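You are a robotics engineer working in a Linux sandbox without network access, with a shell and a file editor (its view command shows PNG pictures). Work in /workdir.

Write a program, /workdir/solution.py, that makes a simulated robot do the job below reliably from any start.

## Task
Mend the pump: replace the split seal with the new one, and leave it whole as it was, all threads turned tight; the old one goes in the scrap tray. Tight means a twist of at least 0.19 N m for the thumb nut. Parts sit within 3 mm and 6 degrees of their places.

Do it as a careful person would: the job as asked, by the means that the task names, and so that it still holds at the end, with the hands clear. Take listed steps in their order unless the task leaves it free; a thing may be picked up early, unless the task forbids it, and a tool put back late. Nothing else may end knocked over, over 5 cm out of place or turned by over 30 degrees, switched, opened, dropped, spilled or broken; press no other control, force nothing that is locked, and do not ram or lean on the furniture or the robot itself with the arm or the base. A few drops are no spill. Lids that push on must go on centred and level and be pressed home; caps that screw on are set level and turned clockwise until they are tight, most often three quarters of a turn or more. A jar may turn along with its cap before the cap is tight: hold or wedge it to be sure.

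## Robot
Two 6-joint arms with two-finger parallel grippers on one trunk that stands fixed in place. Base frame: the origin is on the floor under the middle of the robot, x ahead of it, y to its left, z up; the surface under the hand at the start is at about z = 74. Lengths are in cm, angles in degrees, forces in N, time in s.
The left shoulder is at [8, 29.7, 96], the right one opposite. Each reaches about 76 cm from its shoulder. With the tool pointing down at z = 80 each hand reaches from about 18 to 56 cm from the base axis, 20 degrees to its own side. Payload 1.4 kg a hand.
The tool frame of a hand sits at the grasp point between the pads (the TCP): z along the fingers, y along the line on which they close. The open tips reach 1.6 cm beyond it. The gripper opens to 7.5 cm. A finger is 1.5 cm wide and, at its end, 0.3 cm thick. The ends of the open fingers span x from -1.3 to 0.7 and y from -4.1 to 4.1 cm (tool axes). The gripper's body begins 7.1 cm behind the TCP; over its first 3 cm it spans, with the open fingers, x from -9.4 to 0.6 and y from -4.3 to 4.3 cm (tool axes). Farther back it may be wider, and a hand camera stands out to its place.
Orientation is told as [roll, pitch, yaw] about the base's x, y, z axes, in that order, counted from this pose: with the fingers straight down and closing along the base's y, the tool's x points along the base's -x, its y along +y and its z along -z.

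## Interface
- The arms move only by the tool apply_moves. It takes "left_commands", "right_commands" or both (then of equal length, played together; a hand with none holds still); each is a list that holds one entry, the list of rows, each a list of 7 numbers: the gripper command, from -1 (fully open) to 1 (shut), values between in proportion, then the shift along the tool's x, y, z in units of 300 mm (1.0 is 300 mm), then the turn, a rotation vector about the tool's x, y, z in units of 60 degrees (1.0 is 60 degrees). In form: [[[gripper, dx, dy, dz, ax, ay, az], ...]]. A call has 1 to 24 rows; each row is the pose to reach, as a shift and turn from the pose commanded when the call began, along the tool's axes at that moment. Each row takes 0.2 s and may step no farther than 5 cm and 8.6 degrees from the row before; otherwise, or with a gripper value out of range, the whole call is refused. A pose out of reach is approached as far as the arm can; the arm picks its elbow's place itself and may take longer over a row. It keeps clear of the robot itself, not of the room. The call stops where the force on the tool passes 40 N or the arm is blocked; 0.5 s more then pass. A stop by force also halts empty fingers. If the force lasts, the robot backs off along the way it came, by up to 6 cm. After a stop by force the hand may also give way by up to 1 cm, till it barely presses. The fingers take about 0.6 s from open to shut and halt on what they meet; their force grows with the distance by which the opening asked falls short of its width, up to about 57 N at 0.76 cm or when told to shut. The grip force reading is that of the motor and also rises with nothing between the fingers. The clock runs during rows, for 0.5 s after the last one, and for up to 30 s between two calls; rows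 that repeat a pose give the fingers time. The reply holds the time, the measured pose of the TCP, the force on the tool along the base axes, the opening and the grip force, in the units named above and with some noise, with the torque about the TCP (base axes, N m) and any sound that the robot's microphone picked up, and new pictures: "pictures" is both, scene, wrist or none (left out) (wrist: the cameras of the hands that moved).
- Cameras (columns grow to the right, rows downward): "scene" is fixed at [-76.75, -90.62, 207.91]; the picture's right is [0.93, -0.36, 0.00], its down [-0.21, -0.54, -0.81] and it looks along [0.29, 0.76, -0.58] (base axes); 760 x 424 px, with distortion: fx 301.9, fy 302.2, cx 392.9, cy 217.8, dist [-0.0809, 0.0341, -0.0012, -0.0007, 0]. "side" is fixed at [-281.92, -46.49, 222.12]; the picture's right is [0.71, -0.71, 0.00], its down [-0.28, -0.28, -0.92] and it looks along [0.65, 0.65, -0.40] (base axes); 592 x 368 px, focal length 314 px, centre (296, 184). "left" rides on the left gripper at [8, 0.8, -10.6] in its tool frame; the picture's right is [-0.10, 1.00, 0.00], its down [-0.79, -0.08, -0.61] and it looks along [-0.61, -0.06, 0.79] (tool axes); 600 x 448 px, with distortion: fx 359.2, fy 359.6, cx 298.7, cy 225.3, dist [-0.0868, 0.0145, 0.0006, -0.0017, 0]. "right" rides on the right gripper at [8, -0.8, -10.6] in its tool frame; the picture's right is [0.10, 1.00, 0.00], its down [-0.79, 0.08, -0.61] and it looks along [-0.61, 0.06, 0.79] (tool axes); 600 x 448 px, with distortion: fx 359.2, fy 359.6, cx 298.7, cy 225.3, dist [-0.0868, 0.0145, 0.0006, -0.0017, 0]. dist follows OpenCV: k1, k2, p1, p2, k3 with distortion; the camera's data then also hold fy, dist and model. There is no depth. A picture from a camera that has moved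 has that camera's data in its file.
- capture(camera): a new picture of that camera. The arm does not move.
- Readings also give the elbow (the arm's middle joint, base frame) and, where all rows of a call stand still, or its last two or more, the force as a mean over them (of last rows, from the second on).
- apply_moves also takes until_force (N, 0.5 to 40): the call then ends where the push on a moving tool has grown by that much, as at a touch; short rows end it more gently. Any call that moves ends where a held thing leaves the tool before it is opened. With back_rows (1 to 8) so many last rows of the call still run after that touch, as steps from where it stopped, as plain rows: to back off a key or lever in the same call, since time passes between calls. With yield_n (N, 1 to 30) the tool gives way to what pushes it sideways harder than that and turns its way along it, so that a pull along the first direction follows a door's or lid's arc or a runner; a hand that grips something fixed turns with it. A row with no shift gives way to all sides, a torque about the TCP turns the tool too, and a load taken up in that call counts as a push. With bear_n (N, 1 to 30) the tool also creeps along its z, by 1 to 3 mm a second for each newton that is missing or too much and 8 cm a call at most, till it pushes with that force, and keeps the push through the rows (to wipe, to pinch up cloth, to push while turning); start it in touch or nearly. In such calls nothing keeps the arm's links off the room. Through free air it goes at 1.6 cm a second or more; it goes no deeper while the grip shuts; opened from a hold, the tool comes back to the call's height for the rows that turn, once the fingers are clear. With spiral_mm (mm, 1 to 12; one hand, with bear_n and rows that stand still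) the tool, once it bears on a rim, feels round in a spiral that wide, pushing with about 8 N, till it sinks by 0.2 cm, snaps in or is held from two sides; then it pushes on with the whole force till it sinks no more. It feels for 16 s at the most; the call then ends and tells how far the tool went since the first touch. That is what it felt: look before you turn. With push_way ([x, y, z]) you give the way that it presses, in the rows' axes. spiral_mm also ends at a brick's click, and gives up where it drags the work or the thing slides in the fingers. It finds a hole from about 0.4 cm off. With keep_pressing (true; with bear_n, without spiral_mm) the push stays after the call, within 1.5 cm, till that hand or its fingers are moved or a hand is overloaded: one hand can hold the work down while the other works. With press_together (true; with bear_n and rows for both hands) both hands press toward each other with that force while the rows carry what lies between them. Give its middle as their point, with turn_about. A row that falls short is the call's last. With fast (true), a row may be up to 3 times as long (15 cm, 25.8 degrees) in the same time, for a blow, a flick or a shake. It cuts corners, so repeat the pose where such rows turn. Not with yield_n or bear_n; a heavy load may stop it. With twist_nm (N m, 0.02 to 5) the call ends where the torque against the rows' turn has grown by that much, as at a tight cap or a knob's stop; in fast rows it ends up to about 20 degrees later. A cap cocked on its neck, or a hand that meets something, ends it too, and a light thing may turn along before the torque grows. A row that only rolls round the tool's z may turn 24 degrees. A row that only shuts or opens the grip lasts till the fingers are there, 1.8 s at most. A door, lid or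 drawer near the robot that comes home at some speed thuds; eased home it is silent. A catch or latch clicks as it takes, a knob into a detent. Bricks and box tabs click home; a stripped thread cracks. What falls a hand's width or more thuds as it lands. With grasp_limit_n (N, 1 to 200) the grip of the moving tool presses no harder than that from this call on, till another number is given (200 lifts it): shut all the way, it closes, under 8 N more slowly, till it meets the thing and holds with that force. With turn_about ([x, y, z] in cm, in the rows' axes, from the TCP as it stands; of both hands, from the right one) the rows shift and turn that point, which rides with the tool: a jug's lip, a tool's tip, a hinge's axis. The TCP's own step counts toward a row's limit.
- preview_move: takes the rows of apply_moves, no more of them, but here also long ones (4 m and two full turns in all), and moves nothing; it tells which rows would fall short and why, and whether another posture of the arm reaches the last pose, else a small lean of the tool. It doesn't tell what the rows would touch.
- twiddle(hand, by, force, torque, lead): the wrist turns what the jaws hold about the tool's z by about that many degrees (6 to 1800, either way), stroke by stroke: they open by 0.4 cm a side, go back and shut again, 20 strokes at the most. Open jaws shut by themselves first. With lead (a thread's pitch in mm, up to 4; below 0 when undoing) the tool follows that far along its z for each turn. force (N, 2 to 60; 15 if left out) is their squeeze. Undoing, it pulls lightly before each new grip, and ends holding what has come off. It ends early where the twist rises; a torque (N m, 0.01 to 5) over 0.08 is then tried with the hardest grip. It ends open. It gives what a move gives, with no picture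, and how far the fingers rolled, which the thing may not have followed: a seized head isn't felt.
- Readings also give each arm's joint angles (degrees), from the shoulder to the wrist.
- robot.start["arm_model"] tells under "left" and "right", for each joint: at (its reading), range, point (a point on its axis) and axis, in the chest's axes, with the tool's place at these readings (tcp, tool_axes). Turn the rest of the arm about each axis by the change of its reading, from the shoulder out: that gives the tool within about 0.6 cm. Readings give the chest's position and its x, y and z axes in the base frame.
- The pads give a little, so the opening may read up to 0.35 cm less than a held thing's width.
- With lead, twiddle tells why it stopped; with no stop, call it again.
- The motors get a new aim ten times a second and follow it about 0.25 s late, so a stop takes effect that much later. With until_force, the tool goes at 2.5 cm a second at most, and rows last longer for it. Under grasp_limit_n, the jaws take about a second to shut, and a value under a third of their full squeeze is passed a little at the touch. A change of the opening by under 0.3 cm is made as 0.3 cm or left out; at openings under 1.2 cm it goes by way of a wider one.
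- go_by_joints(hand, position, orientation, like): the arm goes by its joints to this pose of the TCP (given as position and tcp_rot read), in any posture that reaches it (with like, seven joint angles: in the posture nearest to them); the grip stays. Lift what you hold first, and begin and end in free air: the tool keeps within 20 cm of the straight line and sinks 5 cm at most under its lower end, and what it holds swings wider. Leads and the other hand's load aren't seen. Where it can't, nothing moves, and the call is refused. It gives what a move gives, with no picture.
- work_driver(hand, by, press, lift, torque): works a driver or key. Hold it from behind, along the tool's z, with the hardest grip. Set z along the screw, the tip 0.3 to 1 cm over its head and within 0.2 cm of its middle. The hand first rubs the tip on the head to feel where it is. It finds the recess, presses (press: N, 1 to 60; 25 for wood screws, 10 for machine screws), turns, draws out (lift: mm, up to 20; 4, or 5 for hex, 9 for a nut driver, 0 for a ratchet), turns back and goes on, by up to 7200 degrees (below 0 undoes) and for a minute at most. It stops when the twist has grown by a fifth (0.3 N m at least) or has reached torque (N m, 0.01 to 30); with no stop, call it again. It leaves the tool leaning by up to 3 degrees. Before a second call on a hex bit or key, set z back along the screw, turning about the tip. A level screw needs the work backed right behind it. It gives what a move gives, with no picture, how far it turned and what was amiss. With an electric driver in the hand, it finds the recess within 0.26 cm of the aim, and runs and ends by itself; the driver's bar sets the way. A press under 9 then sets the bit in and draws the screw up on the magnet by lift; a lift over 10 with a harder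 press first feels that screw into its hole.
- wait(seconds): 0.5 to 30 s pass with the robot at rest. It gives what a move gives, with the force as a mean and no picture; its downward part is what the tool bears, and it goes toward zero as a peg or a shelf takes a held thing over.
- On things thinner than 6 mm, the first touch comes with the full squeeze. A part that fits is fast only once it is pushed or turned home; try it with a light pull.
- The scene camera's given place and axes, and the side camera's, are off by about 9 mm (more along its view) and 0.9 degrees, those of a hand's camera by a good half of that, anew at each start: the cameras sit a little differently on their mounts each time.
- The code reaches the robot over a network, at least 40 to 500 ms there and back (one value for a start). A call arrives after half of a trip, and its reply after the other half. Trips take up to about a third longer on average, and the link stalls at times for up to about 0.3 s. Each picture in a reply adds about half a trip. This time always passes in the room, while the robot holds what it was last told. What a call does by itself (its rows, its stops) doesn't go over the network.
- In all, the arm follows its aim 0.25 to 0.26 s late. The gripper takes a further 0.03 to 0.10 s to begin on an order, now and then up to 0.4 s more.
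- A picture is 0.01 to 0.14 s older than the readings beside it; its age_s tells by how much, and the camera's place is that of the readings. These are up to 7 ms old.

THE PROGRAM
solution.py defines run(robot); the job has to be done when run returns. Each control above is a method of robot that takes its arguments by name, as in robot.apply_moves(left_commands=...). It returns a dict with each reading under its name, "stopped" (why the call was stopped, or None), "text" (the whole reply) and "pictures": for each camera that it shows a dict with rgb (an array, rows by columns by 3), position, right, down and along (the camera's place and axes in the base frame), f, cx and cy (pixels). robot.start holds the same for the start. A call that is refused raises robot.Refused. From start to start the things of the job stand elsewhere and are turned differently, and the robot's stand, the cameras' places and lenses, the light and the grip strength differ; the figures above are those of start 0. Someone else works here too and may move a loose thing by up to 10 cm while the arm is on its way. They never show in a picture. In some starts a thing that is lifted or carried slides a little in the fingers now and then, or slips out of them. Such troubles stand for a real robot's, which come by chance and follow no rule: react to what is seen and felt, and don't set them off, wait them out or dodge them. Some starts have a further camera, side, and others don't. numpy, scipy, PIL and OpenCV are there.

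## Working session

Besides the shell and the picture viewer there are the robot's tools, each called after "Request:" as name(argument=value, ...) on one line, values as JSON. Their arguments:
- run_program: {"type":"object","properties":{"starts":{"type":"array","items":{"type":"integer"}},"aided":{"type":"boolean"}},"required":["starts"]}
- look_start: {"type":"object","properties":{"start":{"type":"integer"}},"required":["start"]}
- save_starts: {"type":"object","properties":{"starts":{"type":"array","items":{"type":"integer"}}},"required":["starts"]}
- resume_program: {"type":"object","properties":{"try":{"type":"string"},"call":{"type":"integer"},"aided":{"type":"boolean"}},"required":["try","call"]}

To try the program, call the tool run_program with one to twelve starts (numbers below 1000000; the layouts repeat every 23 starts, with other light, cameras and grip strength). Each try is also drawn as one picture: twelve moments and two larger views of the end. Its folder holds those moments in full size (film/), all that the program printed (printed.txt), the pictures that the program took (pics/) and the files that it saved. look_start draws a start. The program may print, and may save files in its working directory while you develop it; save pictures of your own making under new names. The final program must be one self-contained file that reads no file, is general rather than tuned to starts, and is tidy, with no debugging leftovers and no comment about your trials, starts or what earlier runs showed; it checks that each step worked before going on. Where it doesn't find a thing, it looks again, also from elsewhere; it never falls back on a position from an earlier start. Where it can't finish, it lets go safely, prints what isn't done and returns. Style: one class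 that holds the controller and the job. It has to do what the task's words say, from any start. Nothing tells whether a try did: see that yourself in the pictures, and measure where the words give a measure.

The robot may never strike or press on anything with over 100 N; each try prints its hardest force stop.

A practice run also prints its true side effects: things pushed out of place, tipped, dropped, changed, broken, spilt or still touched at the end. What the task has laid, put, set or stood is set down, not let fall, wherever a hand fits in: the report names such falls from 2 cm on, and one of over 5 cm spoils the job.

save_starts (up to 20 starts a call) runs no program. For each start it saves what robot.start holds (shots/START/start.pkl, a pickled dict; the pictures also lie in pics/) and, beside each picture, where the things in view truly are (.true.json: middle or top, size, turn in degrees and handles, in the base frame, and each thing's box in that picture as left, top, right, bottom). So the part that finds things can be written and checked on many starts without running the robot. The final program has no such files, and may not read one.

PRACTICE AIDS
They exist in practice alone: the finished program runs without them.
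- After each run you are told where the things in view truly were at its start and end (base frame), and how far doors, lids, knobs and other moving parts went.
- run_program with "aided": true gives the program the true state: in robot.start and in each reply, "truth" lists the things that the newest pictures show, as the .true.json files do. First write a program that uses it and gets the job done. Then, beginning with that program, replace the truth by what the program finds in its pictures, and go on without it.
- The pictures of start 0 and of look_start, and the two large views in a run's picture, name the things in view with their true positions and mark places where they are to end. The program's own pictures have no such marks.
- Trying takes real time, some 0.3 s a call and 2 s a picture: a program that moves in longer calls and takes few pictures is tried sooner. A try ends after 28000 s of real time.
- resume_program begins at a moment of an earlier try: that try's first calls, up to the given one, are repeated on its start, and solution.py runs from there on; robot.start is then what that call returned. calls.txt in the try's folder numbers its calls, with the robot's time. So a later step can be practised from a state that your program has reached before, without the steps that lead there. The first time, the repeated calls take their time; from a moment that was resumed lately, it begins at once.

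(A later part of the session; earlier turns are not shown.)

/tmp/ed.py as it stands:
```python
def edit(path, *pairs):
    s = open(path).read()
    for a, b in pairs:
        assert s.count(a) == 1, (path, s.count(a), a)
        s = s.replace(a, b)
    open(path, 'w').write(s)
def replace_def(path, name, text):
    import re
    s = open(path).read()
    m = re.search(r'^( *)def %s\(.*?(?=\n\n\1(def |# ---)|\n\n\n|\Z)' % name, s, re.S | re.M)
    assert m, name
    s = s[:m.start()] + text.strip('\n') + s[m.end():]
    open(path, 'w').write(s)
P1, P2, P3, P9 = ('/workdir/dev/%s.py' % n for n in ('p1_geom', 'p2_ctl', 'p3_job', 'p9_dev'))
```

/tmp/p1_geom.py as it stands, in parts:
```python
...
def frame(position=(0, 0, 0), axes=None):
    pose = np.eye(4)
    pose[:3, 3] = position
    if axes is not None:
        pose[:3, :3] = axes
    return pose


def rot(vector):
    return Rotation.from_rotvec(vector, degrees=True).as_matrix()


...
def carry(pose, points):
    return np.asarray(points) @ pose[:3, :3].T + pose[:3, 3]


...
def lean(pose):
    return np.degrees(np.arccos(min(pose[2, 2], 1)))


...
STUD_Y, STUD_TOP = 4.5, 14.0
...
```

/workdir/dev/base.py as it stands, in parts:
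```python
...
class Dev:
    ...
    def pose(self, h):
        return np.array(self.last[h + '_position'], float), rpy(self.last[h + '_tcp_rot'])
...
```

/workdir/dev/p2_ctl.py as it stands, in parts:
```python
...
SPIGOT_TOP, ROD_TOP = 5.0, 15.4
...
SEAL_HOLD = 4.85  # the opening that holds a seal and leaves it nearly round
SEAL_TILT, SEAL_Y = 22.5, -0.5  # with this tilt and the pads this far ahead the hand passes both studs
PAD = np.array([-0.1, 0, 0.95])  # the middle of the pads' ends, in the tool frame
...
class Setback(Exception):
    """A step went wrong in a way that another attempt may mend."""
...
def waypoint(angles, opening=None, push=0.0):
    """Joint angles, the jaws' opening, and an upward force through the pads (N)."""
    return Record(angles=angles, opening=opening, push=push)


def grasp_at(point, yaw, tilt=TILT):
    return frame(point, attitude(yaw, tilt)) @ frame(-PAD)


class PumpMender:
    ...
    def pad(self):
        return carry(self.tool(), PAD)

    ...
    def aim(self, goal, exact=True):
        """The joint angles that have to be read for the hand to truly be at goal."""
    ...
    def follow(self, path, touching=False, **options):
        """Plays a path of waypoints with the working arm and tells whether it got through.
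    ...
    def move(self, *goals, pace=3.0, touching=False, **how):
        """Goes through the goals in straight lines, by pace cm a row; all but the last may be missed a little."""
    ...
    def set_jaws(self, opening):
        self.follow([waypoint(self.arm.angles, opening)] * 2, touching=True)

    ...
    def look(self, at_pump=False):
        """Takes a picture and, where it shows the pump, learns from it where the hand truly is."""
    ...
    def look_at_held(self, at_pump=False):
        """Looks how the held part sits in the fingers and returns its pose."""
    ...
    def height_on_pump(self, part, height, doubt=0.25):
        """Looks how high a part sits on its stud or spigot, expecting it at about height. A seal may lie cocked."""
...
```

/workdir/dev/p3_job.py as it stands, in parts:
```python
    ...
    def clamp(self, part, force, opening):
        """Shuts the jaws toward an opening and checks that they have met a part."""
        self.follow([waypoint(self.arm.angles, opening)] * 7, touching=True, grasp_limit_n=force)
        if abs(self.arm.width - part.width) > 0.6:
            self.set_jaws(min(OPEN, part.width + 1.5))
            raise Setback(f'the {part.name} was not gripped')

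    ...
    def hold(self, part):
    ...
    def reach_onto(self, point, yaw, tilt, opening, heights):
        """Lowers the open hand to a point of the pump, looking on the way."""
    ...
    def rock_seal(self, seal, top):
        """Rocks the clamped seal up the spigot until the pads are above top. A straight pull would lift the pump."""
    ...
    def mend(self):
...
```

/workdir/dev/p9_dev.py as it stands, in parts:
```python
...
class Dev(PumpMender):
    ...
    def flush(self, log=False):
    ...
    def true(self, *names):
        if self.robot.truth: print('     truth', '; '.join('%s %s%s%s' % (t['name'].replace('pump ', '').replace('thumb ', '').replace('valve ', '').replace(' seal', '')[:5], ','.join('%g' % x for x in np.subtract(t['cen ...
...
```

```bash
cd /workdir && cat dev/p3_job.py
```

```text
    def note(self, tag, values):
        pass

    # ------------------------------------------------------------ taking from the board and setting down

    def grasp_for(self, part, pose, yaw, tilt):
        """The pose that takes a part. A seal is held a little behind the pads, so that it fits between the studs."""
        forward_by = 0.3 if part.shape is SEAL else 0
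        return grasp_at(pose[:3, 3] + forward_by * ahead(yaw) + (0, 0, part.pad), yaw, tilt)

    def approach_for(self, part, pose, arm, tilt, margin=0.1):
        """The heading from which an arm best gets at a part that stands at pose, or None."""
        if part is self.yoke:
            yaws = yaw_of(pose) + np.array([-90, 90])
        else:
            usual = self.bearing(pose[:2, 3], arm) if part.shape is SEAL else 0
            yaws = usual + np.array(sorted(range(-105, 106, 15), key=abs))
        obstacles, best = BLOCK + self.shapes('pump', 'loose', 'board', but=part), (margin, None)
        for yaw in yaws:
            goal = self.grasp_for(part, pose, yaw, tilt)
            points = np.vstack([carry(goal, hand_points(min(OPEN, part.width + 2.2))),
                                carry(pose, footprint(part.shape))[:None if margin > 1 else 0]])
            room = min(2.0, *(clearance(points, solid) for solid in obstacles),
                       (BOARD[0] - points[:, 0] + 0.7 * points[:, 2]).min())
            if room > best[0] and self.reaches(goal, arm) and self.reaches(raised(goal, 3), arm):
                best = (room + 0.1, yaw)
        return best[1]

    def clamp(self, part, force, opening):
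        """Shuts the jaws toward an opening and checks that they have met a part."""
        self.follow([waypoint(self.arm.angles, opening)] * 7, touching=True, grasp_limit_n=force)
        if abs(self.arm.width - part.width) > 0.6:
            self.set_jaws(min(OPEN, part.width + 1.5))
            raise Setback(f'the {part.name} was not gripped')

    def grip(self, part):
        opening = SEAL_HOLD if part.shape is SEAL else max(0, part.width - 1.5)
        self.clamp(part, 40 if part is self.barrel else 30, opening)
        self.hold(part)

    def hold(self, part):
        arm = self.arm
        if part is not self.yoke:
            x, y = np.cross(self.tool()[:3, 1], part.pose[:3, 2]) @ part.pose[:3, :2]
            part.pose = part.pose @ frame(axes=rot((0, 0, np.degrees(np.arctan2(y, x)))))
        arm.held, arm.grip, part.place = part, inv(self.tool()) @ part.pose, 'hand'
        arm.grip[1, 3] -= (arm.grip @ (0, 0, part.pad, 1))[1]
        arm.burden, arm.match = part.weight, 0.65

    def release(self, place, opening):
        arm, part = self.arm, self.arm.held
        part.pose, part.place, arm.held, arm.burden = self.held_pose(), place, None, 0.0
        eased = self.by_shoulder(0.05)
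        self.follow([waypoint(eased)] * 2 + [waypoint(eased, opening)] * 3, touching=True)

    def pick(self, part, yaw, tilt):
        """Takes a part from the board."""
        self.travel(raised(self.grasp_for(part, part.pose, yaw, tilt), 3), opening=min(OPEN, part.width + 2.2))
        self.locate(part, self.look(), 0.8)
        for height in (1.5, 0, 0, 0):
            if part is self.yoke:
                yaw += (yaw_of(part.pose) - yaw) % 180 - 90
            self.move(raised(self.grasp_for(part, part.pose, yaw, tilt), height), pace=1.2, touching=not height)
            self.locate(part, self.look(), 0.3 if height else 0.15)
            miss = gap(self.grasp_for(part, part.pose, yaw, tilt), self.tool())[:3]
            self.note('pick', miss)
            if not height and abs(miss @ ahead(yaw)) < 0.2 and norm(miss) < 0.4 and miss[2] > -0.25:
                break
        self.grip(part)
        self.rise(2.5 + STROKE * (part is self.barrel), 1.0, touching=True)
        self.look_at_held()

    def upright(self, foot, yaw):
        """The tool pose that holds the part as upright as the hand can, with its foot at a point, heading yaw."""
        grip = self.arm.grip
        x, y, z = grip[:3, 2]
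        tilt, roll = np.degrees(np.arctan2(-x, -z)), np.degrees(np.arcsin(y))
        axes = rot(np.clip(roll, -10, 10) * ahead(yaw)) @ attitude(yaw, np.clip(tilt, 5, 40))
        if self.arm.held is self.yoke:
            axes = rot((0, 0, (yaw - yaw_of(axes @ grip[:3, :3])) % 180 - 90)) @ axes
        return frame(foot - axes @ grip[:3, 3], axes)

    def free_spot(self, part):
        """The clear place nearest to a part's usual one, and the heading from which to set it down there."""
        arm, tilt = self.arm, lean(self.upright(np.zeros(3), 0) @ np.diag([-1, 1, -1, 1]))
        taker, taker_tilt = (self.arms['right'], 30) if part is self.old_seal else (self.arms['left'], TILT)
        usual = np.add(part.spot, (0.6 * (49 - self.bench[0, 3]), 0))  # further out where the pump is near the robot
        spots = usual + np.mgrid[-20:21:2, -20:21:2].reshape(2, -1).T
        for spot in sorted(spots[(np.abs(spots) < BOARD - 4).all(1)], key=lambda spot: norm(spot - usual)):
            pose = frame((*spot, 0))
            yaw = self.approach_for(part, pose, arm, tilt, 1.5)
            if yaw is not None and self.approach_for(part, pose, taker, taker_tilt, 1.5) is not None:
                return pose[:3, 3], yaw
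        raise Setback(f'there is no room for the {part.name}')

    def set_down(self, foot, yaw, place, opening):
        """Lowers the held part from above the point foot until it stands, and lets go."""
        part = self.arm.held
        self.move(self.upright(foot + (0, 0, 0.8), yaw), pace=1.2)
        if part is self.barrel:
            self.move(self.upright(foot, yaw), pace=0.5, touching=True)
            self.arm.burden, self.arm.grip = 0.0, self.with_stroke(0)
            for force in (0, 1, 2, 3):
                if self.held_pose()[2, 3] > 0.5:
                    self.move(self.upright(foot, yaw), pace=0.5, touching=True, push=-force)
        for depth in (0.4, 0.9, 1.4):
            goal = self.upright(foot - (0, 0, depth), yaw)
            self.move(goal, pace=0.5, touching=True)
            if self.tool()[2, 3] > goal[2, 3] + 0.25:
                break
        self.release(place, opening)
        part.pose = frame((*part.pose[:2, 3], foot[2]), rot((0, 0, yaw_of(part.pose))))
        self.rise(4, 2)

    def set_aside(self):
        part = self.arm.held
        foot, yaw = self.free_spot(part)
        self.travel(self.upright(foot + (0, 0, 2.5), yaw))
        self.look_at_held()
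        self.set_down(foot, yaw, 'board', min(OPEN, part.width + 1.6))
        self.locate(part, self.look(), 0.4)

    def fetch(self, part, arm):
        """Takes a part from the board, best with the given arm, else in any way so that it can be moved nearer."""
        other = self.arms['left' if arm.name == 'right' else 'right']
        tilts = (TILT, 30, 38, 10) if arm.name == 'left' else (30, 38, TILT, 10)
        for taker, tilt in [(taker, tilt) for taker in (arm, other) for tilt in tilts]:
            if self.approach_for(part, part.pose, taker, tilt) is not None:
                self.use(taker)
                yaw = self.approach_for(part, part.pose, taker, tilt)
                if yaw is not None:
                    return self.pick(part, yaw, tilt)
        part.place = None
        raise Setback(f'the {part.name} cannot be reached')

    def scrap(self):
        """Sets the held seal down in the scrap tray."""
        tray = self.tray
        for height, doubt in ((6, 1.0), (4, 0.3)):
            if tray.place is None:
                self.find(tray)
            yaw = self.bearing(tray.pose[:2, 3])
            self.travel(self.upright(tray.pose[:3, 3] + (0, 0, height), yaw))
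            self.locate(tray, self.look(), doubt)
        self.look_at_held()
        self.set_down(tray.pose[:3, 3] + (0, 0, 0.4), yaw, 'tray', 6.0)
        view, seal = self.look(), self.old_seal
        inside = carry(tray.pose, np.mgrid[-4:4:17j, -4:4:17j, 1.4:2].reshape(3, -1).T)
        self.note('in tray', [colour_share(view, seal.colour, inside)])
        if colour_share(view, seal.colour, inside) < 0.05:
            seal.place = None
            raise Setback('the old seal is not seen in the tray')

    # ------------------------------------------------------------ working on the pump

    def reach_onto(self, point, yaw, tilt, opening, heights):
        """Lowers the open hand to a point of the pump, looking on the way."""
        for height in heights:
            goal = grasp_at(np.add(point, (0, 0, height)), yaw, tilt)
            if height == heights[0]:
                self.travel(goal, opening=opening)
            else:
                self.move(goal, pace=1.2, touching=not height)
            self.look(True)

    def line_up(self, mouth):
        """Steers the held part until its foot would land on the point mouth if the shoulder lowered it."""
        arm = self.arm
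        for count in range(8):
            pose = self.look_at_held(True)
            arc = self.flow(arm.grip[:3, 3])[:3, 1]
            miss = (mouth - pose[:3, 3] - arc / arc[2] * (mouth[2] - pose[2, 3]))[:2]
            turn = -yaw_of(pose) if arm.held is self.yoke else 0.0
            self.note('line', np.r_[miss, turn, pose[2, 3] - mouth[2]])
            if norm(miss) + 0.06 * abs(turn) < 0.08 + 0.01 * count:
                return
            angles = self.by_wrist(0.8 * miss, 0.8 * turn, arm.grip[:3, 3])
            if pose[2, 3] < mouth[2] + 0.25:
                angles = self.by_shoulder(mouth[2] + 0.6 - pose[2, 3], arm.grip[:3, 3])
            self.trim(angles)

    def lower_to(self, height, push=0.0):
        """Lowers the held part's foot by the shoulder alone."""
        rise = height - self.held_pose()[2, 3]
        count = 1 + int(abs(rise) / 0.3)
        path = [waypoint(self.by_shoulder(rise * (k + 1) / count, self.arm.grip[:3, 3]), push=-push)
                for k in range(count)]
        self.follow(path + path[-1:], touching=True)

    def start_onto(self, mouth, yaw, depth, coax=None):
        """Gets the held part onto the stud or spigot that ends at mouth, at least depth down it."""
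        for offset in (0, 0.15, -0.15, 0):
            self.check_hold()
            self.move(self.upright(mouth + (0, 0, 0.9), yaw), pace=1, touching=offset != 0)
            self.line_up(mouth + offset * ahead(yaw))
            for attempt in range(3):
                if attempt < 2 or coax is None:
                    self.lower_to(mouth[2] - depth - 0.2 - 0.3 * attempt)
                else:
                    coax()
                pose = self.look_at_held(True)
                if norm(pose[:2, 3] - mouth[:2]) > 0.5 or lean(pose) > 13:
                    break
                if pose[2, 3] < mouth[2] - depth:
                    return
            self.lower_to(mouth[2] + 0.9)
        raise Setback(f'the {self.arm.held.name} does not go on')

    def sits_well(self):
        """Whether the held part sits in the fingers as the work on the pump needs it."""
        part, hand = self.arm.held, inv(self.arm.grip)
        tilt, pad = lean(hand @ np.diag([-1, 1, -1, 1])), carry(hand, PAD)
        self.note('sits', np.r_[tilt, pad])
        if part.shape is SEAL:
            return 14 < tilt < 25 and -0.3 < pad[0] < 0.8 and 0.5 < pad[2] < 1.5
        return 12 < tilt < 28 and norm(pad[:2]) < 0.8 and (part is self.barrel or abs(pad[2] - part.pad) < 0.6)

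    def check_hold(self):
        if not self.sits_well():
            raise Setback(f'the {self.arm.held.name} has shifted in the fingers')

    # ------------------------------------------------------------ the nuts

    def swing(self, centre):
        """The headings between which the hand can turn about an upright axis."""
        ends = []
        for side in (-10, 10):
            yaw = -20
            while abs(yaw + 20) < 100 and all(self.reaches(grasp_at(centre + (0, 0, z), yaw + side)) for z in (0, 2)):
                yaw += side
            ends.append(yaw)
        if ends[1] - ends[0] < 40:
            raise Setback('a nut is out of reach')
        return ends

    def arc(self, centre, start, end, pace, push=0.0):
        """Waypoints that turn the hand about an upright axis, by pace degrees a row."""
        yaws = np.linspace(start, end, 1 + int(np.ceil(abs(end - start) / pace)))[1:]
        return [waypoint(self.aim(grasp_at(centre, yaw)), push=push) for yaw in yaws]

    def stroke(self, centre, start, end, force, push):
        """Opens the jaws, goes round the nut at centre to the heading start, grips it and turns it to end."""
        path = [waypoint(self.arm.angles), waypoint(self.arm.angles, 3.8)]
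        path += self.arc(centre, heading(self.tool()), start, 23)
        path += [path[-1], waypoint(path[-1].angles, 1.8), *self.arc(centre, start, end, 20, push)]
        self.follow(path, touching=True, fast=True, grasp_limit_n=force)

    def reach_nut(self, nut):
        """Brings the open jaws round a nut; returns the headings between which they can turn it."""
        centre = carry(nut.pose, (0, 0, nut.pad))
        low, high = self.swing(centre)
        if norm(self.pad() - centre) > 0.8:
            self.reach_onto(centre, np.clip(0, low, high), TILT, 3.8, (3, 0))
        return low, high

    def unscrew(self, nut):
        seated = nut.seat[2, 3]
        low, high = self.swing(carry(nut.seat, (0, 0, nut.pad)))
        for yaw in (high, (low + high) / 2, low):
            self.travel(grasp_at(carry(nut.pose, (0, 0, nut.pad + 2)), yaw), opening=3.8)
            self.look(True)
        self.move(grasp_at(carry(nut.pose, (0, 0, nut.pad)), low + 5), pace=1)
        nut.place = 'loose'
        height = self.height_on_pump(nut, nut.pose[2, 3])
        for _ in range(int(12 * 360 / (high - low))):
            centre = (*nut.seat[:2, 3], min(height, seated + THREAD) + nut.pad)
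            stiff = height < seated + 0.12
            self.stroke(centre, low, high, 45 if stiff else 25, -3 if stiff else 3.5)
            self.jolts += stiff
            lifted = self.pad()[2] - nut.pad
            if lifted > STUD_TOP - 0.2 and self.arm.width > 2.2:
                nut.pose = frame(self.pad() - (0, 0, nut.pad))
            else:
                height = self.height_on_pump(nut, max(height + PITCH * (high - low) / 360, lifted - 0.2), 0.3)
            if nut.pose[2, 3] > seated + THREAD + 0.3:
                self.hold(nut)
                self.rise(2.5, 1.2, touching=True)
                if self.look_at_held(True)[2, 3] > STUD_TOP + 0.6:
                    return
                self.release('loose', 3.8)
                height = self.height_on_pump(nut, seated + THREAD)
        raise Setback(f'the {nut.name} does not come off')

    def start_nut(self, nut):
        def coax():
            now = heading(self.tool())
            self.follow([waypoint(self.aim(self.upright(mouth - (0, 0, 0.4), turned)), push=-2)
                         for turned in np.linspace(now, now - 50, 8)], touching=True)

        mouth = np.array([*nut.seat[:2, 3], STUD_TOP])
< truncated lines 292-302 >
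...wn until it just meets the yoke. Further alone, it would tip the yoke."""
        low, high = self.reach_nut(nut)
        height = self.height_on_pump(nut, nut.pose[2, 3])
        for count in range(int(14 * 360 / (high - low))):
            if height < nut.seat[2, 3] + 0.04:
                break
            turn = min(high - low, (height - nut.seat[2, 3]) / PITCH * 360)
            self.stroke((*nut.seat[:2, 3], height + nut.pad - 0.05), high, high - turn, 15, -2)
            before, height = height, self.height_on_pump(nut, height - PITCH * turn / 360)
            if height < nut.seat[2, 3] + 0.15 and height > before - 0.01:
                break
        else:
            raise Setback(f'the {nut.name} does not run down')
        nut.place, nut.pose = 'pump', nut.seat
        self.set_jaws(3.8)
        self.rise(2.5)

    def tighten(self, nut):
        """Turns a seated nut in small steps until the twist is reached; returns how far it turned."""
        centre, turned = carry(nut.seat, (0, 0, nut.pad)), 0
        low, high = self.reach_nut(nut)
        low, high = max(low, -100), min(high, 40)
        while turned < 720:
            self.stroke(centre, high, high - 4, 45, -3)
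            yaw, twist = high - 4, 0.15
            while yaw > low and twist < TIGHT:
                yaw = max(low, yaw - np.clip((TIGHT + 0.06 - twist) / 0.028, 4, 16))
                self.follow([waypoint(self.aim(grasp_at(centre, yaw)), push=-3)] * 4, touching=True)
                self.jolts += 1
                twist = self.readings[f'{self.arm.name}_wrist_torque'][2]
                self.note('twist', [yaw, heading(self.tool()), twist])
            turned += high - yaw
            self.follow([waypoint(self.arm.angles)] * 2 + [waypoint(self.arm.angles, 3.8)] * 2, touching=True)
            if twist >= TIGHT:
                self.rise(2.5)
                return turned
            self.look(True)
        raise Setback(f'the {nut.name} does not get tight')

    # ------------------------------------------------------------ the yoke and the cylinder

    def take_yoke(self, yoke):
        self.reach_onto(carry(yoke.pose, (0, 0, yoke.pad)), -90, TILT, 5.2, (5, 2, 0))
        self.grip(yoke)
        self.move(self.upright((0, 0, STUD_TOP + 0.4), -90), pace=0.5, touching=True)
        for x, y in ((0, 0), (0.4, 0), (-0.4, 0), (0, 0.4), (0, -0.4)):
            self.move(self.upright((x, y, ROD_TOP + 1.7), -90), pace=1.2, touching=True)
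            if self.look_at_held(True)[2, 3] > ROD_TOP + 0.5:
                return
        self.release('loose', 5.2)
        raise Setback('the yoke does not come off')

    def start_yoke(self, yoke):
        self.travel(self.upright((0, 0, ROD_TOP + 1.5), -90))
        self.look_at_held(True)
        self.move(self.upright((0, 0, ROD_TOP + 0.6), -90), pace=1)
        self.look_at_held(True)
        self.start_onto(np.array([0, 0, STUD_TOP]), -90, 0.4)
        self.lower_yoke(yoke)

    def lower_yoke(self, yoke):
        if yoke.place == 'loose':
            self.reach_onto(carry(yoke.pose, (0, 0, yoke.pad)), -90, TILT, 5.2, (4, 1.5, 0))
            self.grip(yoke)
        for push, (x, y) in zip((1, 2, 3, 4, 5, 6), ((0, 0), (0, 0), (0.4, 0), (-0.4, 0), (0, 0.4), (0, -0.4))):
            self.move(self.upright((x, y, yoke.seat[2, 3]), -90), pace=0.4, touching=True, push=-push)
            if self.look_at_held(True)[2, 3] < yoke.seat[2, 3] + 0.25:
                break
        self.release('loose', 5.2)
        height = self.height_on_pump(yoke, yoke.pose[2, 3])
        self.rise(4)
        if height > yoke.seat[2, 3] + 0.25:
            raise Setback('the yoke does not go down')
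        yoke.place, yoke.pose = 'pump', yoke.seat

    def take_barrel(self, part):
        """The piston's rod carries the cylinder, the spacer and the guide bush, so that they stay together."""
        self.reach_onto(carry(part.pose, (0, 0, part.pad)), 0, TILT, 3.4, (4, 1.8, 0))
        self.grip(part)
        self.arm.grip = self.with_stroke(STROKE)
        for force in (0, 2, 4):
            self.move(self.upright((0, 0, SPIGOT_TOP + 1.5), 0), pace=0.7, touching=True, push=force)
            if self.look_at_held(True)[2, 3] > SPIGOT_TOP + 0.7:
                return self.move(self.upright((-8, 0, SPIGOT_TOP + 1.5), 0), pace=2)
        raise Setback('the cylinder does not come off')

    def start_barrel(self, part):
        for x in (-8, 0):
            (self.travel if x else self.move)(self.upright((x, 0, SPIGOT_TOP + 1.6), 0))
            self.look_at_held(True)
        self.start_onto(np.array([0, 0, SPIGOT_TOP]), 0, 0.5)
        self.lower_barrel(part)

    def lower_barrel(self, part):
        """Pushes the piston home by its rod, and then the cylinder by the guide bush."""
        if part.place == 'loose':
            self.reach_onto(carry(part.pose, (0, 0, part.pad)), 0, TILT, 3.4, (4, 1.8, 0))
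            self.grip(part)
        self.arm.burden, self.arm.grip = 0.0, self.with_stroke(0)
        goal = self.upright(part.seat[:3, 3], 0)
        self.move(goal, pace=0.5, touching=True)
        for force in (3, 7, 12):
            self.press(goal, force)
            self.note('piston', self.held_pose()[:3, 3])
        self.release('loose', 3.0)
        if self.height_on_pump(part, part.seat[2, 3] + 0.3, 0.4) > part.seat[2, 3] + 0.15:
            on_bush = grasp_at(carry(part.seat, (0.3, 0, 8.2)), 0)
            self.move(on_bush, pace=0.5, touching=True)
            for force in (5, 12):
                self.press(on_bush, force)
        self.rise(4)
        if self.height_on_pump(part, part.seat[2, 3] + 0.2, 0.3) > part.seat[2, 3] + 0.35:
            raise Setback('the cylinder does not go down')
        part.place, part.pose = 'pump', part.seat

    # ------------------------------------------------------------ the seals

    def seal_grasp(self, seal, height, roll=0.0):
        """The pose with the pads at a height beside a seal on the pump, rolled about its middle."""
        middle = carry(seal.pose, (0, 0, 0.5))
        x, y = middle[:2] if lean(seal.pose) > 15 else (0, 0)
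        y = np.clip(y, -1.0, 1.1)
        grasp = grasp_at((x, y + SEAL_Y, height), -90, SEAL_TILT - 5.5 * y)
        return frame(middle, rot((0, roll, 0))) @ frame(-middle) @ grasp

    def rock_seal(self, seal, top):
        """Rocks the clamped seal up the spigot until the pads are above top. A straight pull would lift the pump."""
        firm = self.arm.width - 0.12  # once it is out of its seat, the seal gives in the jaws
        for count in range(24):
            start, roll = self.pad()[2], 7 * (-1) ** count * (self.arm.width > firm or count % 3 == 0)
            self.follow([waypoint(self.aim(self.seal_grasp(seal, start, roll)), push=4 + count // 3)] * 3, True)
            self.jolts += 1
            seal.pose = raised(seal.pose, self.pad()[2] - start)
            self.note('rock', np.r_[self.pad(), roll])
            if self.pad()[2] > top:
                break

    def take_seal(self, seal):
        """The studs let the fingers reach only the top edge of a seated seal, so it is taken anew half way up."""
        free = SPIGOT_TOP + 1.4
        self.reach_onto((0, SEAL_Y, 4.3), -90, SEAL_TILT, 7.0, (12, 5, 3.2))
        for attempt in range(4):
            height, askew = self.height_on_pump(seal, seal.pose[2, 3]), lean(seal.pose) > 15
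            seated = height < 3.9 and not askew
            for z in (6.4 + 0.8 * askew, 4.3 if askew else max(4.3, height + 0.4))[attempt > 0:]:
                self.move(self.seal_grasp(seal, z), pace=0.7, touching=z < 6)
                self.look(True)
            self.clamp(seal, 40, 4.5 if seated or attempt > 1 else 4.75)
            seal.place, depth = 'loose', self.pad() - seal.pose[:3, 3]
            if not askew:
                self.rock_seal(seal, self.pad()[2] + 4.15 - height if seated else free)
            if askew or self.pad()[2] > free:
                self.move(*(self.seal_grasp(seal, z) for z in (10, STUD_TOP + 2.5)), pace=2)
                seal.pose = frame(self.pad() - depth, seal.pose[:3, :3])
                self.hold(seal)
                return self.look_at_held(True)
            self.follow([waypoint(self.aim(self.seal_grasp(seal, self.pad()[2])))] * 3, touching=True)
            self.set_jaws(7.0)
        raise Setback(f'the {seal.name} does not come off')

    def start_seal(self, seal):
        """Lays a seal into the spigot's chamfer. Where one side catches, the other dips and shows the way."""
        self.travel(self.upright((0, 0, STUD_TOP + 1.5), -90))
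        for height, pace in ((9, 2), (SPIGOT_TOP + 0.9, 1)):
            self.look_at_held(True)
            self.check_hold()
            self.move(self.upright((0, 0, height), -90), pace=pace)
        self.line_up(np.array([0, 0, SPIGOT_TOP]))
        axis = self.held_pose()[:2, 2]
        for depth in (-0.2, 0.05, 0.3, 0.55):
            self.lower_to(SPIGOT_TOP - depth)
            dip = self.look_at_held(True)[:2, 2] - axis
            if norm(dip) > 0.05:
                self.follow([waypoint(self.by_wrist(-0.2 * dip / norm(dip)))] * 2, touching=True)
                axis = self.look_at_held(True)[:2, 2]
        self.release('loose', 6.2)
        self.height_on_pump(seal, seal.pose[2, 3])

    def press_seal(self, seal):
        """Presses a seal home with the fingertips, on both sides of the spigot and toward its higher end."""
        def tips(height):
            y = np.clip(0.05 - 5 * seal.pose[1, 2], -0.6, 0.5)
            return frame((0, y, seal.pose[2, 3] + 1 + height), attitude(-90, TILT)) @ frame(-TIP)

        if lean(seal.pose) > 15 and seal.pose[2, 3] > 4.3:
            return self.take_seal(seal)
        if self.pad()[2] > 9 or norm(self.pad()[:2]) > 1.5:
            self.reach_onto((0, SEAL_Y, SPIGOT_TOP + 2.6), -90, SEAL_TILT, 4.1, (10, 3))
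        self.move(tips(1), pace=1, touching=True)
        self.set_jaws(4.1)
        self.look(True)
        for force in (4, 10, 16, 22, 26, 30, 30):
            self.trim(self.by_wrist(carry(tips(0), TIP)[:2] - carry(self.tool(), TIP)[:2], point=TIP))
            self.press(tips(0), 0)
            self.note('tips', carry(self.tool(), TIP))
            self.press(tips(0), force)
            self.note('tips', carry(self.tool(), TIP))
            self.jolts += 1
            self.move(raised(self.tool(), 0.8), pace=0.5, touching=True)
            home = self.height_on_pump(seal, seal.pose[2, 3]) < seal.seat[2, 3] + 0.2
            if home and force > 20 or lean(seal.pose) > 20:
                break
        self.move(self.seal_grasp(seal, 8), self.seal_grasp(seal, STUD_TOP + 2.5))
        if not home:
            raise Setback('the new seal does not go home')
        seal.place, seal.pose = 'pump', seal.seat

    # ------------------------------------------------------------ the whole job

    def advance(self, part, place):
        """Takes the next step that brings a part nearer to a place."""
        take, start, finish = (self.take_seal, self.start_seal, self.press_seal) if part.shape is SEAL else \
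            (self.unscrew, self.start_nut, self.run_down) if part.shape is NUT else \
            (self.take_yoke, self.start_yoke, self.lower_yoke) if part is self.yoke else \
            (self.take_barrel, self.start_barrel, self.lower_barrel)
        arm = self.arms['right' if place == 'tray' else 'left']
        self.note(f'>> {part.name}: {part.place} -> {place}', [])
        if part.place is None:
            self.find(part)
        elif part.place == 'board':
            self.fetch(part, arm)
        elif part.place != 'hand':
            self.use(self.arms['left'])
            (finish if place == 'pump' else take)(part)
        elif place == 'tray' and self.arm is arm:
            self.scrap()
        elif place == 'pump' and self.arm is arm and self.sits_well():
            start(part)
        else:
            self.set_aside()

    def bring(self, part, place):
        for _ in range(10):
            if part.place == place:
                return
            self.advance(part, place)
        raise Setback(f'the {part.name} does not get to the {place}')

    def tighten_both(self):
        """Tightens the nuts in turn until one that was tight is still so after the other."""
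        self.use(self.arms['left'])
        for count in range(7):
            if self.tighten(self.nuts[count % 2]) < 25 and count > 1:
                return
        raise Setback('the nuts do not stay tight')

    def back_off(self):
        """Frees the hand, lifts it and makes sure where the pump and the held part are."""
        arm = self.arm
        if not arm.held:
            self.set_jaws(min(OPEN, arm.width + 1.2))
        if arm.held is self.barrel and norm(self.held_pose()[:2, 3]) < 5:
            arm.grip = self.with_stroke(STROKE)
            self.move(*(self.upright((x, 0, SPIGOT_TOP + 1.6), 0) for x in (0, -8)), pace=1, touching=True)
        elif arm.held is not self.barrel:
            self.rise(np.clip(ROD_TOP + 2.5 - self.pad()[2], 1, 20 if norm(self.pad()[:2]) < 8 else 3), touching=True)
        if not self.register(self.snapshot(), 5):
            self.find_pump()
        if arm.held:
            self.look_at_held()

    def attempt(self, step, *arguments):
        """Makes a step, and again after a setback."""
        for count in range(6):
            try:
                if count:
                    self.back_off()
                return step(*arguments)
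            except Setback as setback:
                print(f'Setback: {setback}.')
                if count == 5:
                    raise

    def plan(self):
        """The job's steps: what each achieves, and the method that makes it with its arguments."""
        return [('find the pump', self.use, self.arms['left']),
                *((f'find the {part.name}', self.bring, part, 'board') for part in (self.new_seal, self.tray)),
                *((f'take off the {part.name}', self.bring, part, 'board')
                  for part in (*self.nuts, self.yoke, self.barrel, self.old_seal)),
                *((f'fit the {part.name}', self.bring, part, 'pump')
                  for part in (self.new_seal, self.barrel, self.yoke, *self.nuts[::-1])),
                ('tighten the nuts', self.tighten_both),
                ('put the old seal in the scrap tray', self.bring, self.old_seal, 'tray')]

    def mend(self):
        steps = self.plan()
        try:
            while steps:
                self.attempt(*steps[0][1:])
                steps.pop(0)
            print('The pump is mended, and the old seal lies in the scrap tray.')
        except Setback:
            print('Not done: ' + '; '.join(step[0] for step in steps) + '.')
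            with suppress(Setback):
                self.back_off()
                if self.arm.held:
                    self.set_aside()
        with suppress(Setback):
            self.park()


def run(robot):
    PumpMender(robot).mend()
```

```bash
cd /workdir && cat dev/p9_dev.py dev/full.py dev/mk.sh dev/l.sh dev/ed.py; cat dev/x_askew.py
```

```text
# ======================= development only =======================
import pickle, os, sys, base64, zlib, time, traceback
np.set_printoptions(precision=2, suppress=True, linewidth=200)
_fit_edges = fit_edges
FITS = []; LOG = []
def fit_edges(view, edges_from, place, prior, *a):
    f = _fit_edges(view, edges_from, place, prior, *a)
    pose = place(f.step); E = unmasked(view, pose, edges_from(inv(pose)[:3, 3])) if f.count else []
    if len(E):
        uv, n = project_edges(view, pose, E); f.uv = uv; f.q = match_edges(view, uv, n, 1.)[2]
    FITS.append((view, f))
    return f
def describe(T):
    r = Rotation.from_matrix(T[:3, :3] @ np.diag([-1., 1, -1])).as_euler('xyz', degrees=True)
    return '%s yaw %.1f tilt %.1f roll %.1f' % (T[:3, 3], r[2], -r[1], r[0])
class Proxy:
    def __init__(s, robot): s.r = robot; s.n = 0; s.start = robot.start; s.Refused = robot.Refused; s.truth = robot.start.get('truth')
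    def __getattr__(s, k):
        f = getattr(s.r, k)
        def g(*a, **kw):
            s.n += 1; r = f(*a, **kw); s.truth = r.get('truth', s.truth)
            LOG.append((k, kw, {x: v for x, v in r.items() if x not in ('pictures', 'truth', 'text')}))
            if r.get('stopped'): print('   [call %d stopped: %s]' % (s.n, r['stopped']))
            extra = [l for l in r.get('text', '').split('\n') if not l.startswith(('left_', 'right_', 'time_s', 'chest', 'taken', 'left joints allow', 'right joints allow', 'stops so far', 'stopped in'))]
            if extra: print('   [call %d] %s' % (s.n, ' | '.join(extra)))
            return r
        return g
class Dev(PumpMender):
    VERBOSE = False; PARTS = False; done = 0
    def __init__(self, robot):
        robot = Proxy(robot); self.k = 0; self.views = []; self.reg = ''
        if not globals().get('STATE'):
            super().__init__(robot)
        else:
            self.__dict__.update(pickle.loads(zlib.decompress(base64.b64decode(STATE))))
            self.robot = robot; robot.n = self.calls
            self.old_seal.shape = self.new_seal.shape = SEAL; self.yoke.shape, self.tray.shape = YOKE, TRAY
            for nut in self.nuts: nut.shape = NUT
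            self.barrel.shape = BARREL
            if 'left_position' in robot.start: self.readings = robot.start
    def plan(self):
        self.steps = super().plan()[self.done:getattr(self, 'until', None)]
        return self.steps
    def attempt(self, *a):
        self.fails = 0
        r = super().attempt(*a); self.done += 1
        return r
    def advance(self, part, place):
        self.checkpoint(); self.true(); return super().advance(part, place)
    def tighten(self, nut):
        self.checkpoint(); r = super().tighten(nut); print('   turned', r); self.true(); return r
    def back_off(self):
        self.fails += 1; self.total = getattr(self, 'total', 0) + 1
        if self.fails > 2 or self.total > 7: raise RuntimeError('dev limit')
        self.true(); return super().back_off()
    def checkpoint(self):
        self.calls = self.robot.n
        d = {k: v for k, v in self.__dict__.items() if k not in ('robot', 'views', 'steps', 'until')}
        d['readings'] = {k: v for k, v in d['readings'].items() if k not in ('pictures', 'truth')}
        open('state_%d.txt' % self.calls, 'w').write(base64.b64encode(zlib.compress(pickle.dumps(d))).decode())
    def snapshot(self):
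        self.flush(); v = super().snapshot(); self.k += 1; v.k = self.k; self.views.append(v); self.reg = ''
        v.meta = dict(read=self.arm.read, angles=self.arm.angles, width=self.arm.width, call=self.robot.n, arm=self.arm.name, travel=self.arm.travel, mount=self.arm.mount, truth=self.robot.truth, bench=self.bench)
        return v
    def flush(self, log=False):
        for v in self.views:
            fits = [f for w, f in FITS if w.rgb is v.rgb]
            if len(fits) > 3: fits = [f for f in fits if getattr(f, 'show', 0)] + sorted([f for f in fits if not getattr(f, 'show', 0)], key=lambda f: -f.quality * min(f.count, 60))[:1]
            d = {k: x for k, x in vars(v).items() if k not in ('du', 'dv', 'free', 'rgb')}
            d['png'] = cv2.imencode('.png', v.rgb)[1]; d['fits'] = [(f.uv, f.q, f.quality) for f in fits if hasattr(f, 'uv')]
            pickle.dump(d, open('v%03d.pkl' % v.k, 'wb'))
        self.views = []; FITS.clear(); sys.stdout.flush()
        if log: pickle.dump(({x: v for x, v in self.robot.start.items() if x != 'pictures'}, LOG), open('log.pkl', 'wb'))
    def register(self, view, doubt=2):
        view.meta.update(tool0=self.tool(), cov0=self.error(self.arm, self.arm.angles)[1], bench=self.bench, pump=BLOCK + self.shapes('pump'), others=self.shapes('loose', 'board') + self.held_shape())
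        ok = super().register(view, doubt); f = FITS[-1][1]; f.show = 1
        view.meta['reg'] = (ok, f.quality, f.count, f.step)
        self.reg = '%s%.2f/%d' % ('r' if ok else 'X', f.quality, f.count)
        if self.VERBOSE or (not ok and f.count >= 150) or norm(f.step[:3]) > .5: print('  v%d reg %s q %.2f n %d step %s' % (view.k, ok, f.quality, f.count, f.step))
        return ok
    def say(self, tag):
        R, h = self.readings, self.arm.name
        print(tag, describe(self.tool()), 'w', R[h + '_gripper_width'], R[h + '_gripper_force'], 'F', R[h + '_contact_force'], 'T', R[h + '_wrist_torque'], 'sl', self.arm.command - self.arm.angles, 't', R['time_s'])
    def true(self, *names):
        if self.robot.truth: print('     truth', '; '.join('%s %s%s%s' % (t['name'].replace('pump ', '').replace('thumb ', '').replace('valve ', '').replace(' seal', '')[:5], ','.join('%g' % x for x in np.subtract(t['centre'], self.origin()).round(1) + 0), ' y%d' % t.get('yaw', 0) if t['name'][-4:] in ('yoke', 'lock') else '', ' t%d' % t['tilt'] if t.get('tilt') else '') for t in self.robot.truth if any(n in t['name'] for n in names or ('seal', 'nut', 'yoke', 'cyl', 'piston', 'block')) and 'centre' in t))
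    def origin(self):
        for t in self.robot.truth or []:
            if t['name'] == 'valve block': self.org = np.array([*t['centre'][:2], 74.8])
        return getattr(self, 'org', np.zeros(3))
    def note(self, tag, values):
        if tag.startswith('>>'): print(tag, 'call', self.robot.n, 't', self.readings['time_s'], self.arm.name)
        else: print('   ', tag, ' '.join('%g' % x for x in np.round(values, 2) + 0), 'Fz', self.readings[self.arm.name + '_contact_force'][2], 'w', self.arm.width, 'v%d' % self.k, self.reg)
def run(robot):
    out = sys.stdout; sys.stdout = open('log.txt', 'w')
    d = Dev(robot)
    try:
        d.mend()
    except Exception:
        print(traceback.format_exc()); print(traceback.format_exc()[-600:], file=out)
    finally:
        d.true(); d.flush(True); sys.stdout.close(); sys.stdout = out
        print(' | '.join(l.strip()[:70] for l in open('log.txt') if l.startswith(('Setback', 'Not done', 'The pump')))[-500:])
#!/bin/bash
# mk.sh experiment.py [state file]
cd /workdir
{ cat dev/p1_geom.py dev/p2_ctl.py; [ -f dev/p3_job.py ] && cat dev/p3_job.py; cat dev/p9_dev.py; [ -n "$2" ] && echo "STATE = '$(cat $2)'"; cat $1; } > solution.py
python3 -m py_compile solution.py
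#!/bin/bash
# l.sh RUN 'start pattern' N [truth filter]
awk -v p="$2" '$0~p{f=1} f' /workdir/runs/$1/log.txt | grep -v '^  File\|^    [a-z~]*[.( ~^]*.*\^\|Traceback' | sed 's/ Fz / F/; s/^ *//; s/ (the readings.*//; s/; the commanded.*//' | cut -c1-${W:-170} | head -${3:-60}
def edit(path, *pairs):
    s = open(path).read()
    for a, b in pairs:
        assert s.count(a) == 1, (path, s.count(a), a)
        s = s.replace(a, b)
    open(path, 'w').write(s)
def replace_def(path, name, text):
    import re
    s = open(path).read()
    m = re.search(r'^( *)def %s\(.*?(?=\n\n\1(def |# ---)|\n\n\n|\Z)' % name, s, re.S | re.M)
    assert m, name
    s = s[:m.start()] + text.strip('\n') + s[m.end():]
    open(path, 'w').write(s)
P1, P2, P3, P9 = ('/workdir/dev/%s.py' % n for n in ('p1_geom', 'p2_ctl', 'p3_job', 'p9_dev'))
def run(robot):
    d = Dev(robot); seal = d.old_seal
    d.reach_onto((0, SEAL_Y, 4.3), -90, SEAL_TILT, 7.0, (12, 5, 3.2))
    for opening, roll in ((4.3, 8), (3.7, 8), (4.3, 0), (3.7, 0)):
        d.height_on_pump(seal, 4.5); d.true('split', 'block')
        r = roll * np.sign(seal.pose[0, 2])
        for z in (7.2, 4.3):
            d.move(d.seal_grasp(seal, z, r), pace=0.7, touching=z < 6, opening=7.0); d.look(True)
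        d.say('down')
        d.follow([waypoint(d.arm.angles, opening)] * 7, touching=True, grasp_limit_n=40); d.look(); d.say('clamp'); d.true('split', 'block')
        for z in (5.5, 6.5, 8):
            d.move(d.seal_grasp(seal, z, r), pace=0.5, touching=True); d.look(); d.say('lift'); d.true('split', 'block')
        if [t for t in d.robot.truth if t['name'] == 'split seal'][0]['centre'][2] > 81.5: break
        d.set_jaws(7.0)
    d.flush(True)
```

```bash
cd /workdir && sed -n 288,304p dev/p3_job.py; for f in p1_geom p2_ctl p3_job; do cp dev/$f.py dev/${f%%_*}_v7.py; done; ls runs | tail -20; W=150 dev/l.sh 036_start10 '>> old seal: pump' 70
```

```text
            self.follow([waypoint(self.aim(self.upright(mouth - (0, 0, 0.4), turned)), push=-2)
                         for turned in np.linspace(now, now - 50, 8)], touching=True)

        mouth = np.array([*nut.seat[:2, 3], STUD_TOP])
        low, high = self.swing(mouth)
        yaw = min(max(0, low + 50), high)
        self.travel(self.upright(mouth + (0, 0, 2.5), yaw))
        self.look_at_held(True)
        self.start_onto(mouth, yaw, 0.35, coax)
        self.follow(self.arc(mouth + (0, 0, nut.pad - 0.6), heading(self.tool()), low, 20, -2), True, fast=True)
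        self.release('loose', 3.8)
        self.height_on_pump(nut, STUD_TOP - 0.7)

    def run_down(self, nut):
        """Turns a nut down until it just meets the yoke. Further alone, it would tip the yoke."""
        low, high = self.reach_nut(nut)
        height = self.height_on_pump(nut, nut.pose[2, 3])
031_start2
032_start0
032_start2
032_start4
032_start9
033_start4
034_start0
034_start2
034_start4
034_start9
035_start2
036_start1
036_start10
036_start14
036_start15
036_start4
036_start9
037_start1
038_start10
039_start10
>> old seal: pump -> board call 129 t 300.1 left
old seal -0.02 -0.03 3.16 -0.29 -0.34 0 0.64 F0.8 w 6.95 v58 r0.46/471
rock 0.15 -0.67 5.04 F-5.3 w 5.06 v59 r0.44/442
rock -0.08 -0.85 5.15 F-6.1 w 5.06 v59 r0.44/442
rock 0.07 -0.56 5.26 F-4.5 w 5.06 v59 r0.44/442
rock -0.02 -0.85 5.41 F-8.1 w 5.06 v59 r0.44/442
rock 0.06 -0.57 5.6 F-3.2 w 5.06 v59 r0.44/442
rock -0.01 -0.83 5.76 F-7.3 w 5.06 v59 r0.44/442
rock 0.04 -0.54 5.99 F-6.0 w 5.06 v59 r0.44/442
old seal -0.03 0.01 4.43 1.13 -0.19 0.02 0.73 F-0.7 w 6.95 v60 r0.49/324
rock -0.1 -0.41 4.85 F-3.0 w 5.1 v61 r0.40/316
rock 0.06 -0.64 4.94 F-2.4 w 5.1 v61 r0.40/316
[call 155 stopped: stopped in row 4 (left hand): the held thing left the tool
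rock 0.2 -0.99 5.96 F1.6 w 4.91 v61 r0.40/316
[call 156 stopped: stopped in row 5 (left hand): the held thing left the tool
rock 1.16 -0.85 7.56 F0.0 w 4.4 v61 r0.40/316
held 0.1 -0.23 16.23 -0.03 -0.01 -90.56 0.29 F-1.6 w 4.4 v62 r0.58/310
truth new 9.9,-12.3,0.5; cylin -8.6,13.1,3.2; pisto -8.6,13.1,6 t1; yoke 0.9,17.1,0.5 y-90; nut -8.8,26.9,0.8; nut -9,20.9,0.8; split 1.2,0.2,4.9 t29;
>> old seal: hand -> board call 158 t 345.5 left
Setback: the old seal slipped out of the fingers.
truth new 9.9,-12.3,0.5; cylin -8.6,13.1,3.2; pisto -8.6,13.1,6 t1; yoke 0.9,17.1,0.5 y-90; nut -8.8,26.9,0.8; nut -9,20.9,0.8; split 1.2,0.2,4.9 t29;
truth new 9.9,-12.3,0.5; cylin -8.6,13.1,3.2; pisto -8.6,13.1,6 t1; yoke 0.9,17.1,0.5 y-90; nut -8.8,26.9,0.8; nut -9,20.9,0.8; split 1.2,0.2,4.9 t29;
>> old seal: None -> board call 163 t 355.0 left
spot old seal 5.86 -0.58 -0.44 0.11 0.09 0.01 0.38 70 F-1.7 w 7.5 v65 r0.51/607
spot old seal  F-1.9 w 7.5 v66 r0.64/546
spot old seal 6.35 2.01 -0.54 -0.12 0.09 0 0.37 72 F-2.1 w 7.5 v67 r0.46/592
spot old seal 5.38 -0.41 -0.37 -0.03 0.1 -0.01 0.43 65 F-0.5 w 7.5 v68 r0.53/655
spot old seal 5.9 -0.82 -0.45 0.03 0.12 0 0.45 69 F0.7 w 7.5 v69 r0.52/616
spot old seal  F-1.0 w 7.5 v70 r0.47/250
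spot old seal  F-1.7 w 7.5 v71 r0.56/357
spot old seal  F0.7 w 7.5 v72 r0.55/545
spot old seal  F1.1 w 7.5 v73 X0.00/0
spot old seal 5.76 -1.87 -0.45 -0.08 0.17 0 0.39 65 F0.8 w 7.5 v74 r0.54/461
spot old seal  F-2.7 w 7.5 v75 X0.60/129
spot old seal  F0.6 w 7.5 v76 r0.65/506
spot old seal  F0.1 w 7.5 v77 r0.60/663
spot old seal  F-2.3 w 7.5 v78 X0.00/0
spot old seal -8.15 8.5 -0.09 0 -0.01 0 0 64 F-0.5 w 7.5 v79 r0.54/661
spot old seal -8.08 8.49 -0.12 -0.03 -0.01 0 0 67 F-2.3 w 7.5 v80 r0.53/615
spot old seal  F1.3 w 7.5 v81 r0.66/309
spot old seal  F-1.6 w 7.5 v82 r0.53/619
Setback: the old seal was not found.
truth new 9.9,-12.3,0.5; cylin -8.6,13.1,3.2; pisto -8.6,13.1,6 t1; yoke 0.9,17.1,0.5 y-90; nut -8.8,26.9,0.8; nut -9,20.9,0.8; split 1.2,0.2,4.9 t29;
truth new 9.9,-12.3,0.5; cylin -8.6,13.1,3.2; pisto -8.6,13.1,6 t1; yoke 0.9,17.1,0.5 y-90; nut -8.8,26.9,0.8; nut -9,20.9,0.8; split 1.2,0.2,4.9 t29;
>> old seal: None -> board call 202 t 411.9 left
spot old seal 5.84 -0.71 -0.45 0.15 0.09 0.01 0.41 71 F1.3 w 7.5 v84 r0.51/636
spot old seal  F-0.2 w 7.5 v85 r0.65/551
spot old seal 6.33 2.06 -0.47 -0.03 0.16 0 0.35 72 F-1.6 w 7.5 v86 r0.49/577
spot old seal 5.52 -0.52 -0.41 0 0.08 0 0.4 65 F0.8 w 7.5 v87 r0.53/650
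spot old seal 5.84 -0.92 -0.49 0.01 0.1 0 0.45 73 F-1.0 w 7.5 v88 r0.53/607
spot old seal  F-1.9 w 7.5 v89 r0.50/244
spot old seal  F-2.2 w 7.5 v90 r0.56/346
spot old seal  F1.1 w 7.5 v91 r0.56/549
spot old seal  F-2.3 w 7.5 v92 X0.00/0
spot old seal 5.76 -1.9 -0.48 -0.06 0.13 0 0.34 68 F1.0 w 7.5 v93 r0.54/458
spot old seal  F-2.0 w 7.5 v94 X0.53/130
spot old seal  F1.1 w 7.5 v95 r0.65/498
spot old seal  F1.7 w 7.5 v96 r0.61/663
spot old seal  F-1.9 w 7.5 v97 X0.00/0
spot old seal -8.03 8.86 -0.17 -0.01 -0.04 0.01 0 66 F-2.8 w 7.5 v98 r0.51/621
spot old seal  F1.6 w 7.5 v99 r0.63/322
spot old seal  F-2.8 w 7.5 v100 r0.54/617
Setback: the old seal was not found.
d.mend()
self.attempt(*steps[0][1:])
r = super().attempt(*a); self.done += 1
self.back_off()
if self.fails > 2 or self.total > 7: raise RuntimeError('dev limit')
RuntimeError: dev limit
```

```bash
cd /workdir && python3 - <<'E'
exec(open('/workdir/dev/ed.py').read())
replace_def(P3,'seal_grasp','''
    def seal_grasp(self, seal, height, roll=0.0):
        """The pose with the pads at a height beside a seal on the pump, rolled about its middle."""
        middle, x, y = carry(seal.pose, (0, 0, 0.5)), 0, 0
        if lean(seal.pose) > ASKEW:
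            x, y = middle[0], np.clip(middle[1], -1.0, 1.1)
            roll = np.clip(10 - 5 * abs(x), 4, 8) * np.clip(3 * seal.pose[0, 2], -1, 1)
        grasp = grasp_at((x, y + SEAL_Y, height), -90, SEAL_TILT - 5.5 * y)
        return frame(middle, rot((0, roll, 0))) @ frame(-middle) @ grasp
''')
replace_def(P3,'take_seal','''
    def take_seal(self, seal):
        """The studs let the fingers reach only the top edge of a seated seal, so it is taken anew half way up."""
        free = SPIGOT_TOP + 1.4
        self.reach_onto((0, SEAL_Y, 4.3), -90, SEAL_TILT, 7.0, (12, 5, 3.2))
        for attempt in range(4):
            height, askew = self.height_on_pump(seal, seal.pose[2, 3]), lean(seal.pose) > ASKEW
            seated = height < 3.9 and not askew
            for z in (6.4 + 0.8 * askew, 4.3 if askew else max(4.3, height + 0.4))[attempt > 0:]:
                self.move(self.seal_grasp(seal, z), pace=0.7, touching=z < 6)
                self.look(True)
            self.clamp(seal, 40, 4.3 if askew else 4.5 if seated or attempt > 1 else 4.75, 0.6 + 0.5 * askew)
            seal.place, depth = 'loose', self.pad() - seal.pose[:3, 3]
            if askew:
                self.move(self.seal_grasp(seal, 8), pace=0.4, touching=True)
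            else:
                self.rock_seal(seal, self.pad()[2] + 4.15 - height if seated else free)
            if self.pad()[2] > free:
                self.move(*(self.seal_grasp(seal, z) for z in (10, STUD_TOP + 2.5)), pace=2)
                seal.pose = frame(self.pad() - depth, seal.pose[:3, :3])
                self.hold(seal)
                return self.look_at_held(True)
            self.follow([waypoint(self.aim(self.seal_grasp(seal, self.pad()[2])))] * 3, touching=True)
            self.set_jaws(7.0)
        raise Setback(f'the {seal.name} does not come off')
''')
edit(P3,('def clamp(self, part, force, opening):','def clamp(self, part, force, opening, tolerance=0.6):'),
 ('if abs(self.arm.width - part.width) > 0.6:','if abs(self.arm.width - part.width) > tolerance:'),
 ('if lean(seal.pose) > 15 and seal.pose[2, 3] > 4.3:','if lean(seal.pose) > ASKEW and seal.pose[2, 3] > 4.3:'))
edit(P2,("SEAL_TILT, SEAL_Y =","ASKEW = 15  # a seal that leans more than this lies across the spigot\nSEAL_TILT, SEAL_Y ="))
E
cat > dev/x_upto.py <<'E'
def run(robot):
    d = Dev(robot); d.until = UNTIL
    try:
        d.mend()
    except Exception:
        print(traceback.format_exc()[-600:])
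    finally:
        d.true(); d.flush(True)
E
(echo "UNTIL = 8"; cat dev/x_upto.py) > dev/x_tmp.py; dev/mk.sh dev/x_tmp.py runs/036_start10/state_163.txt
```

```text
(no output)
```

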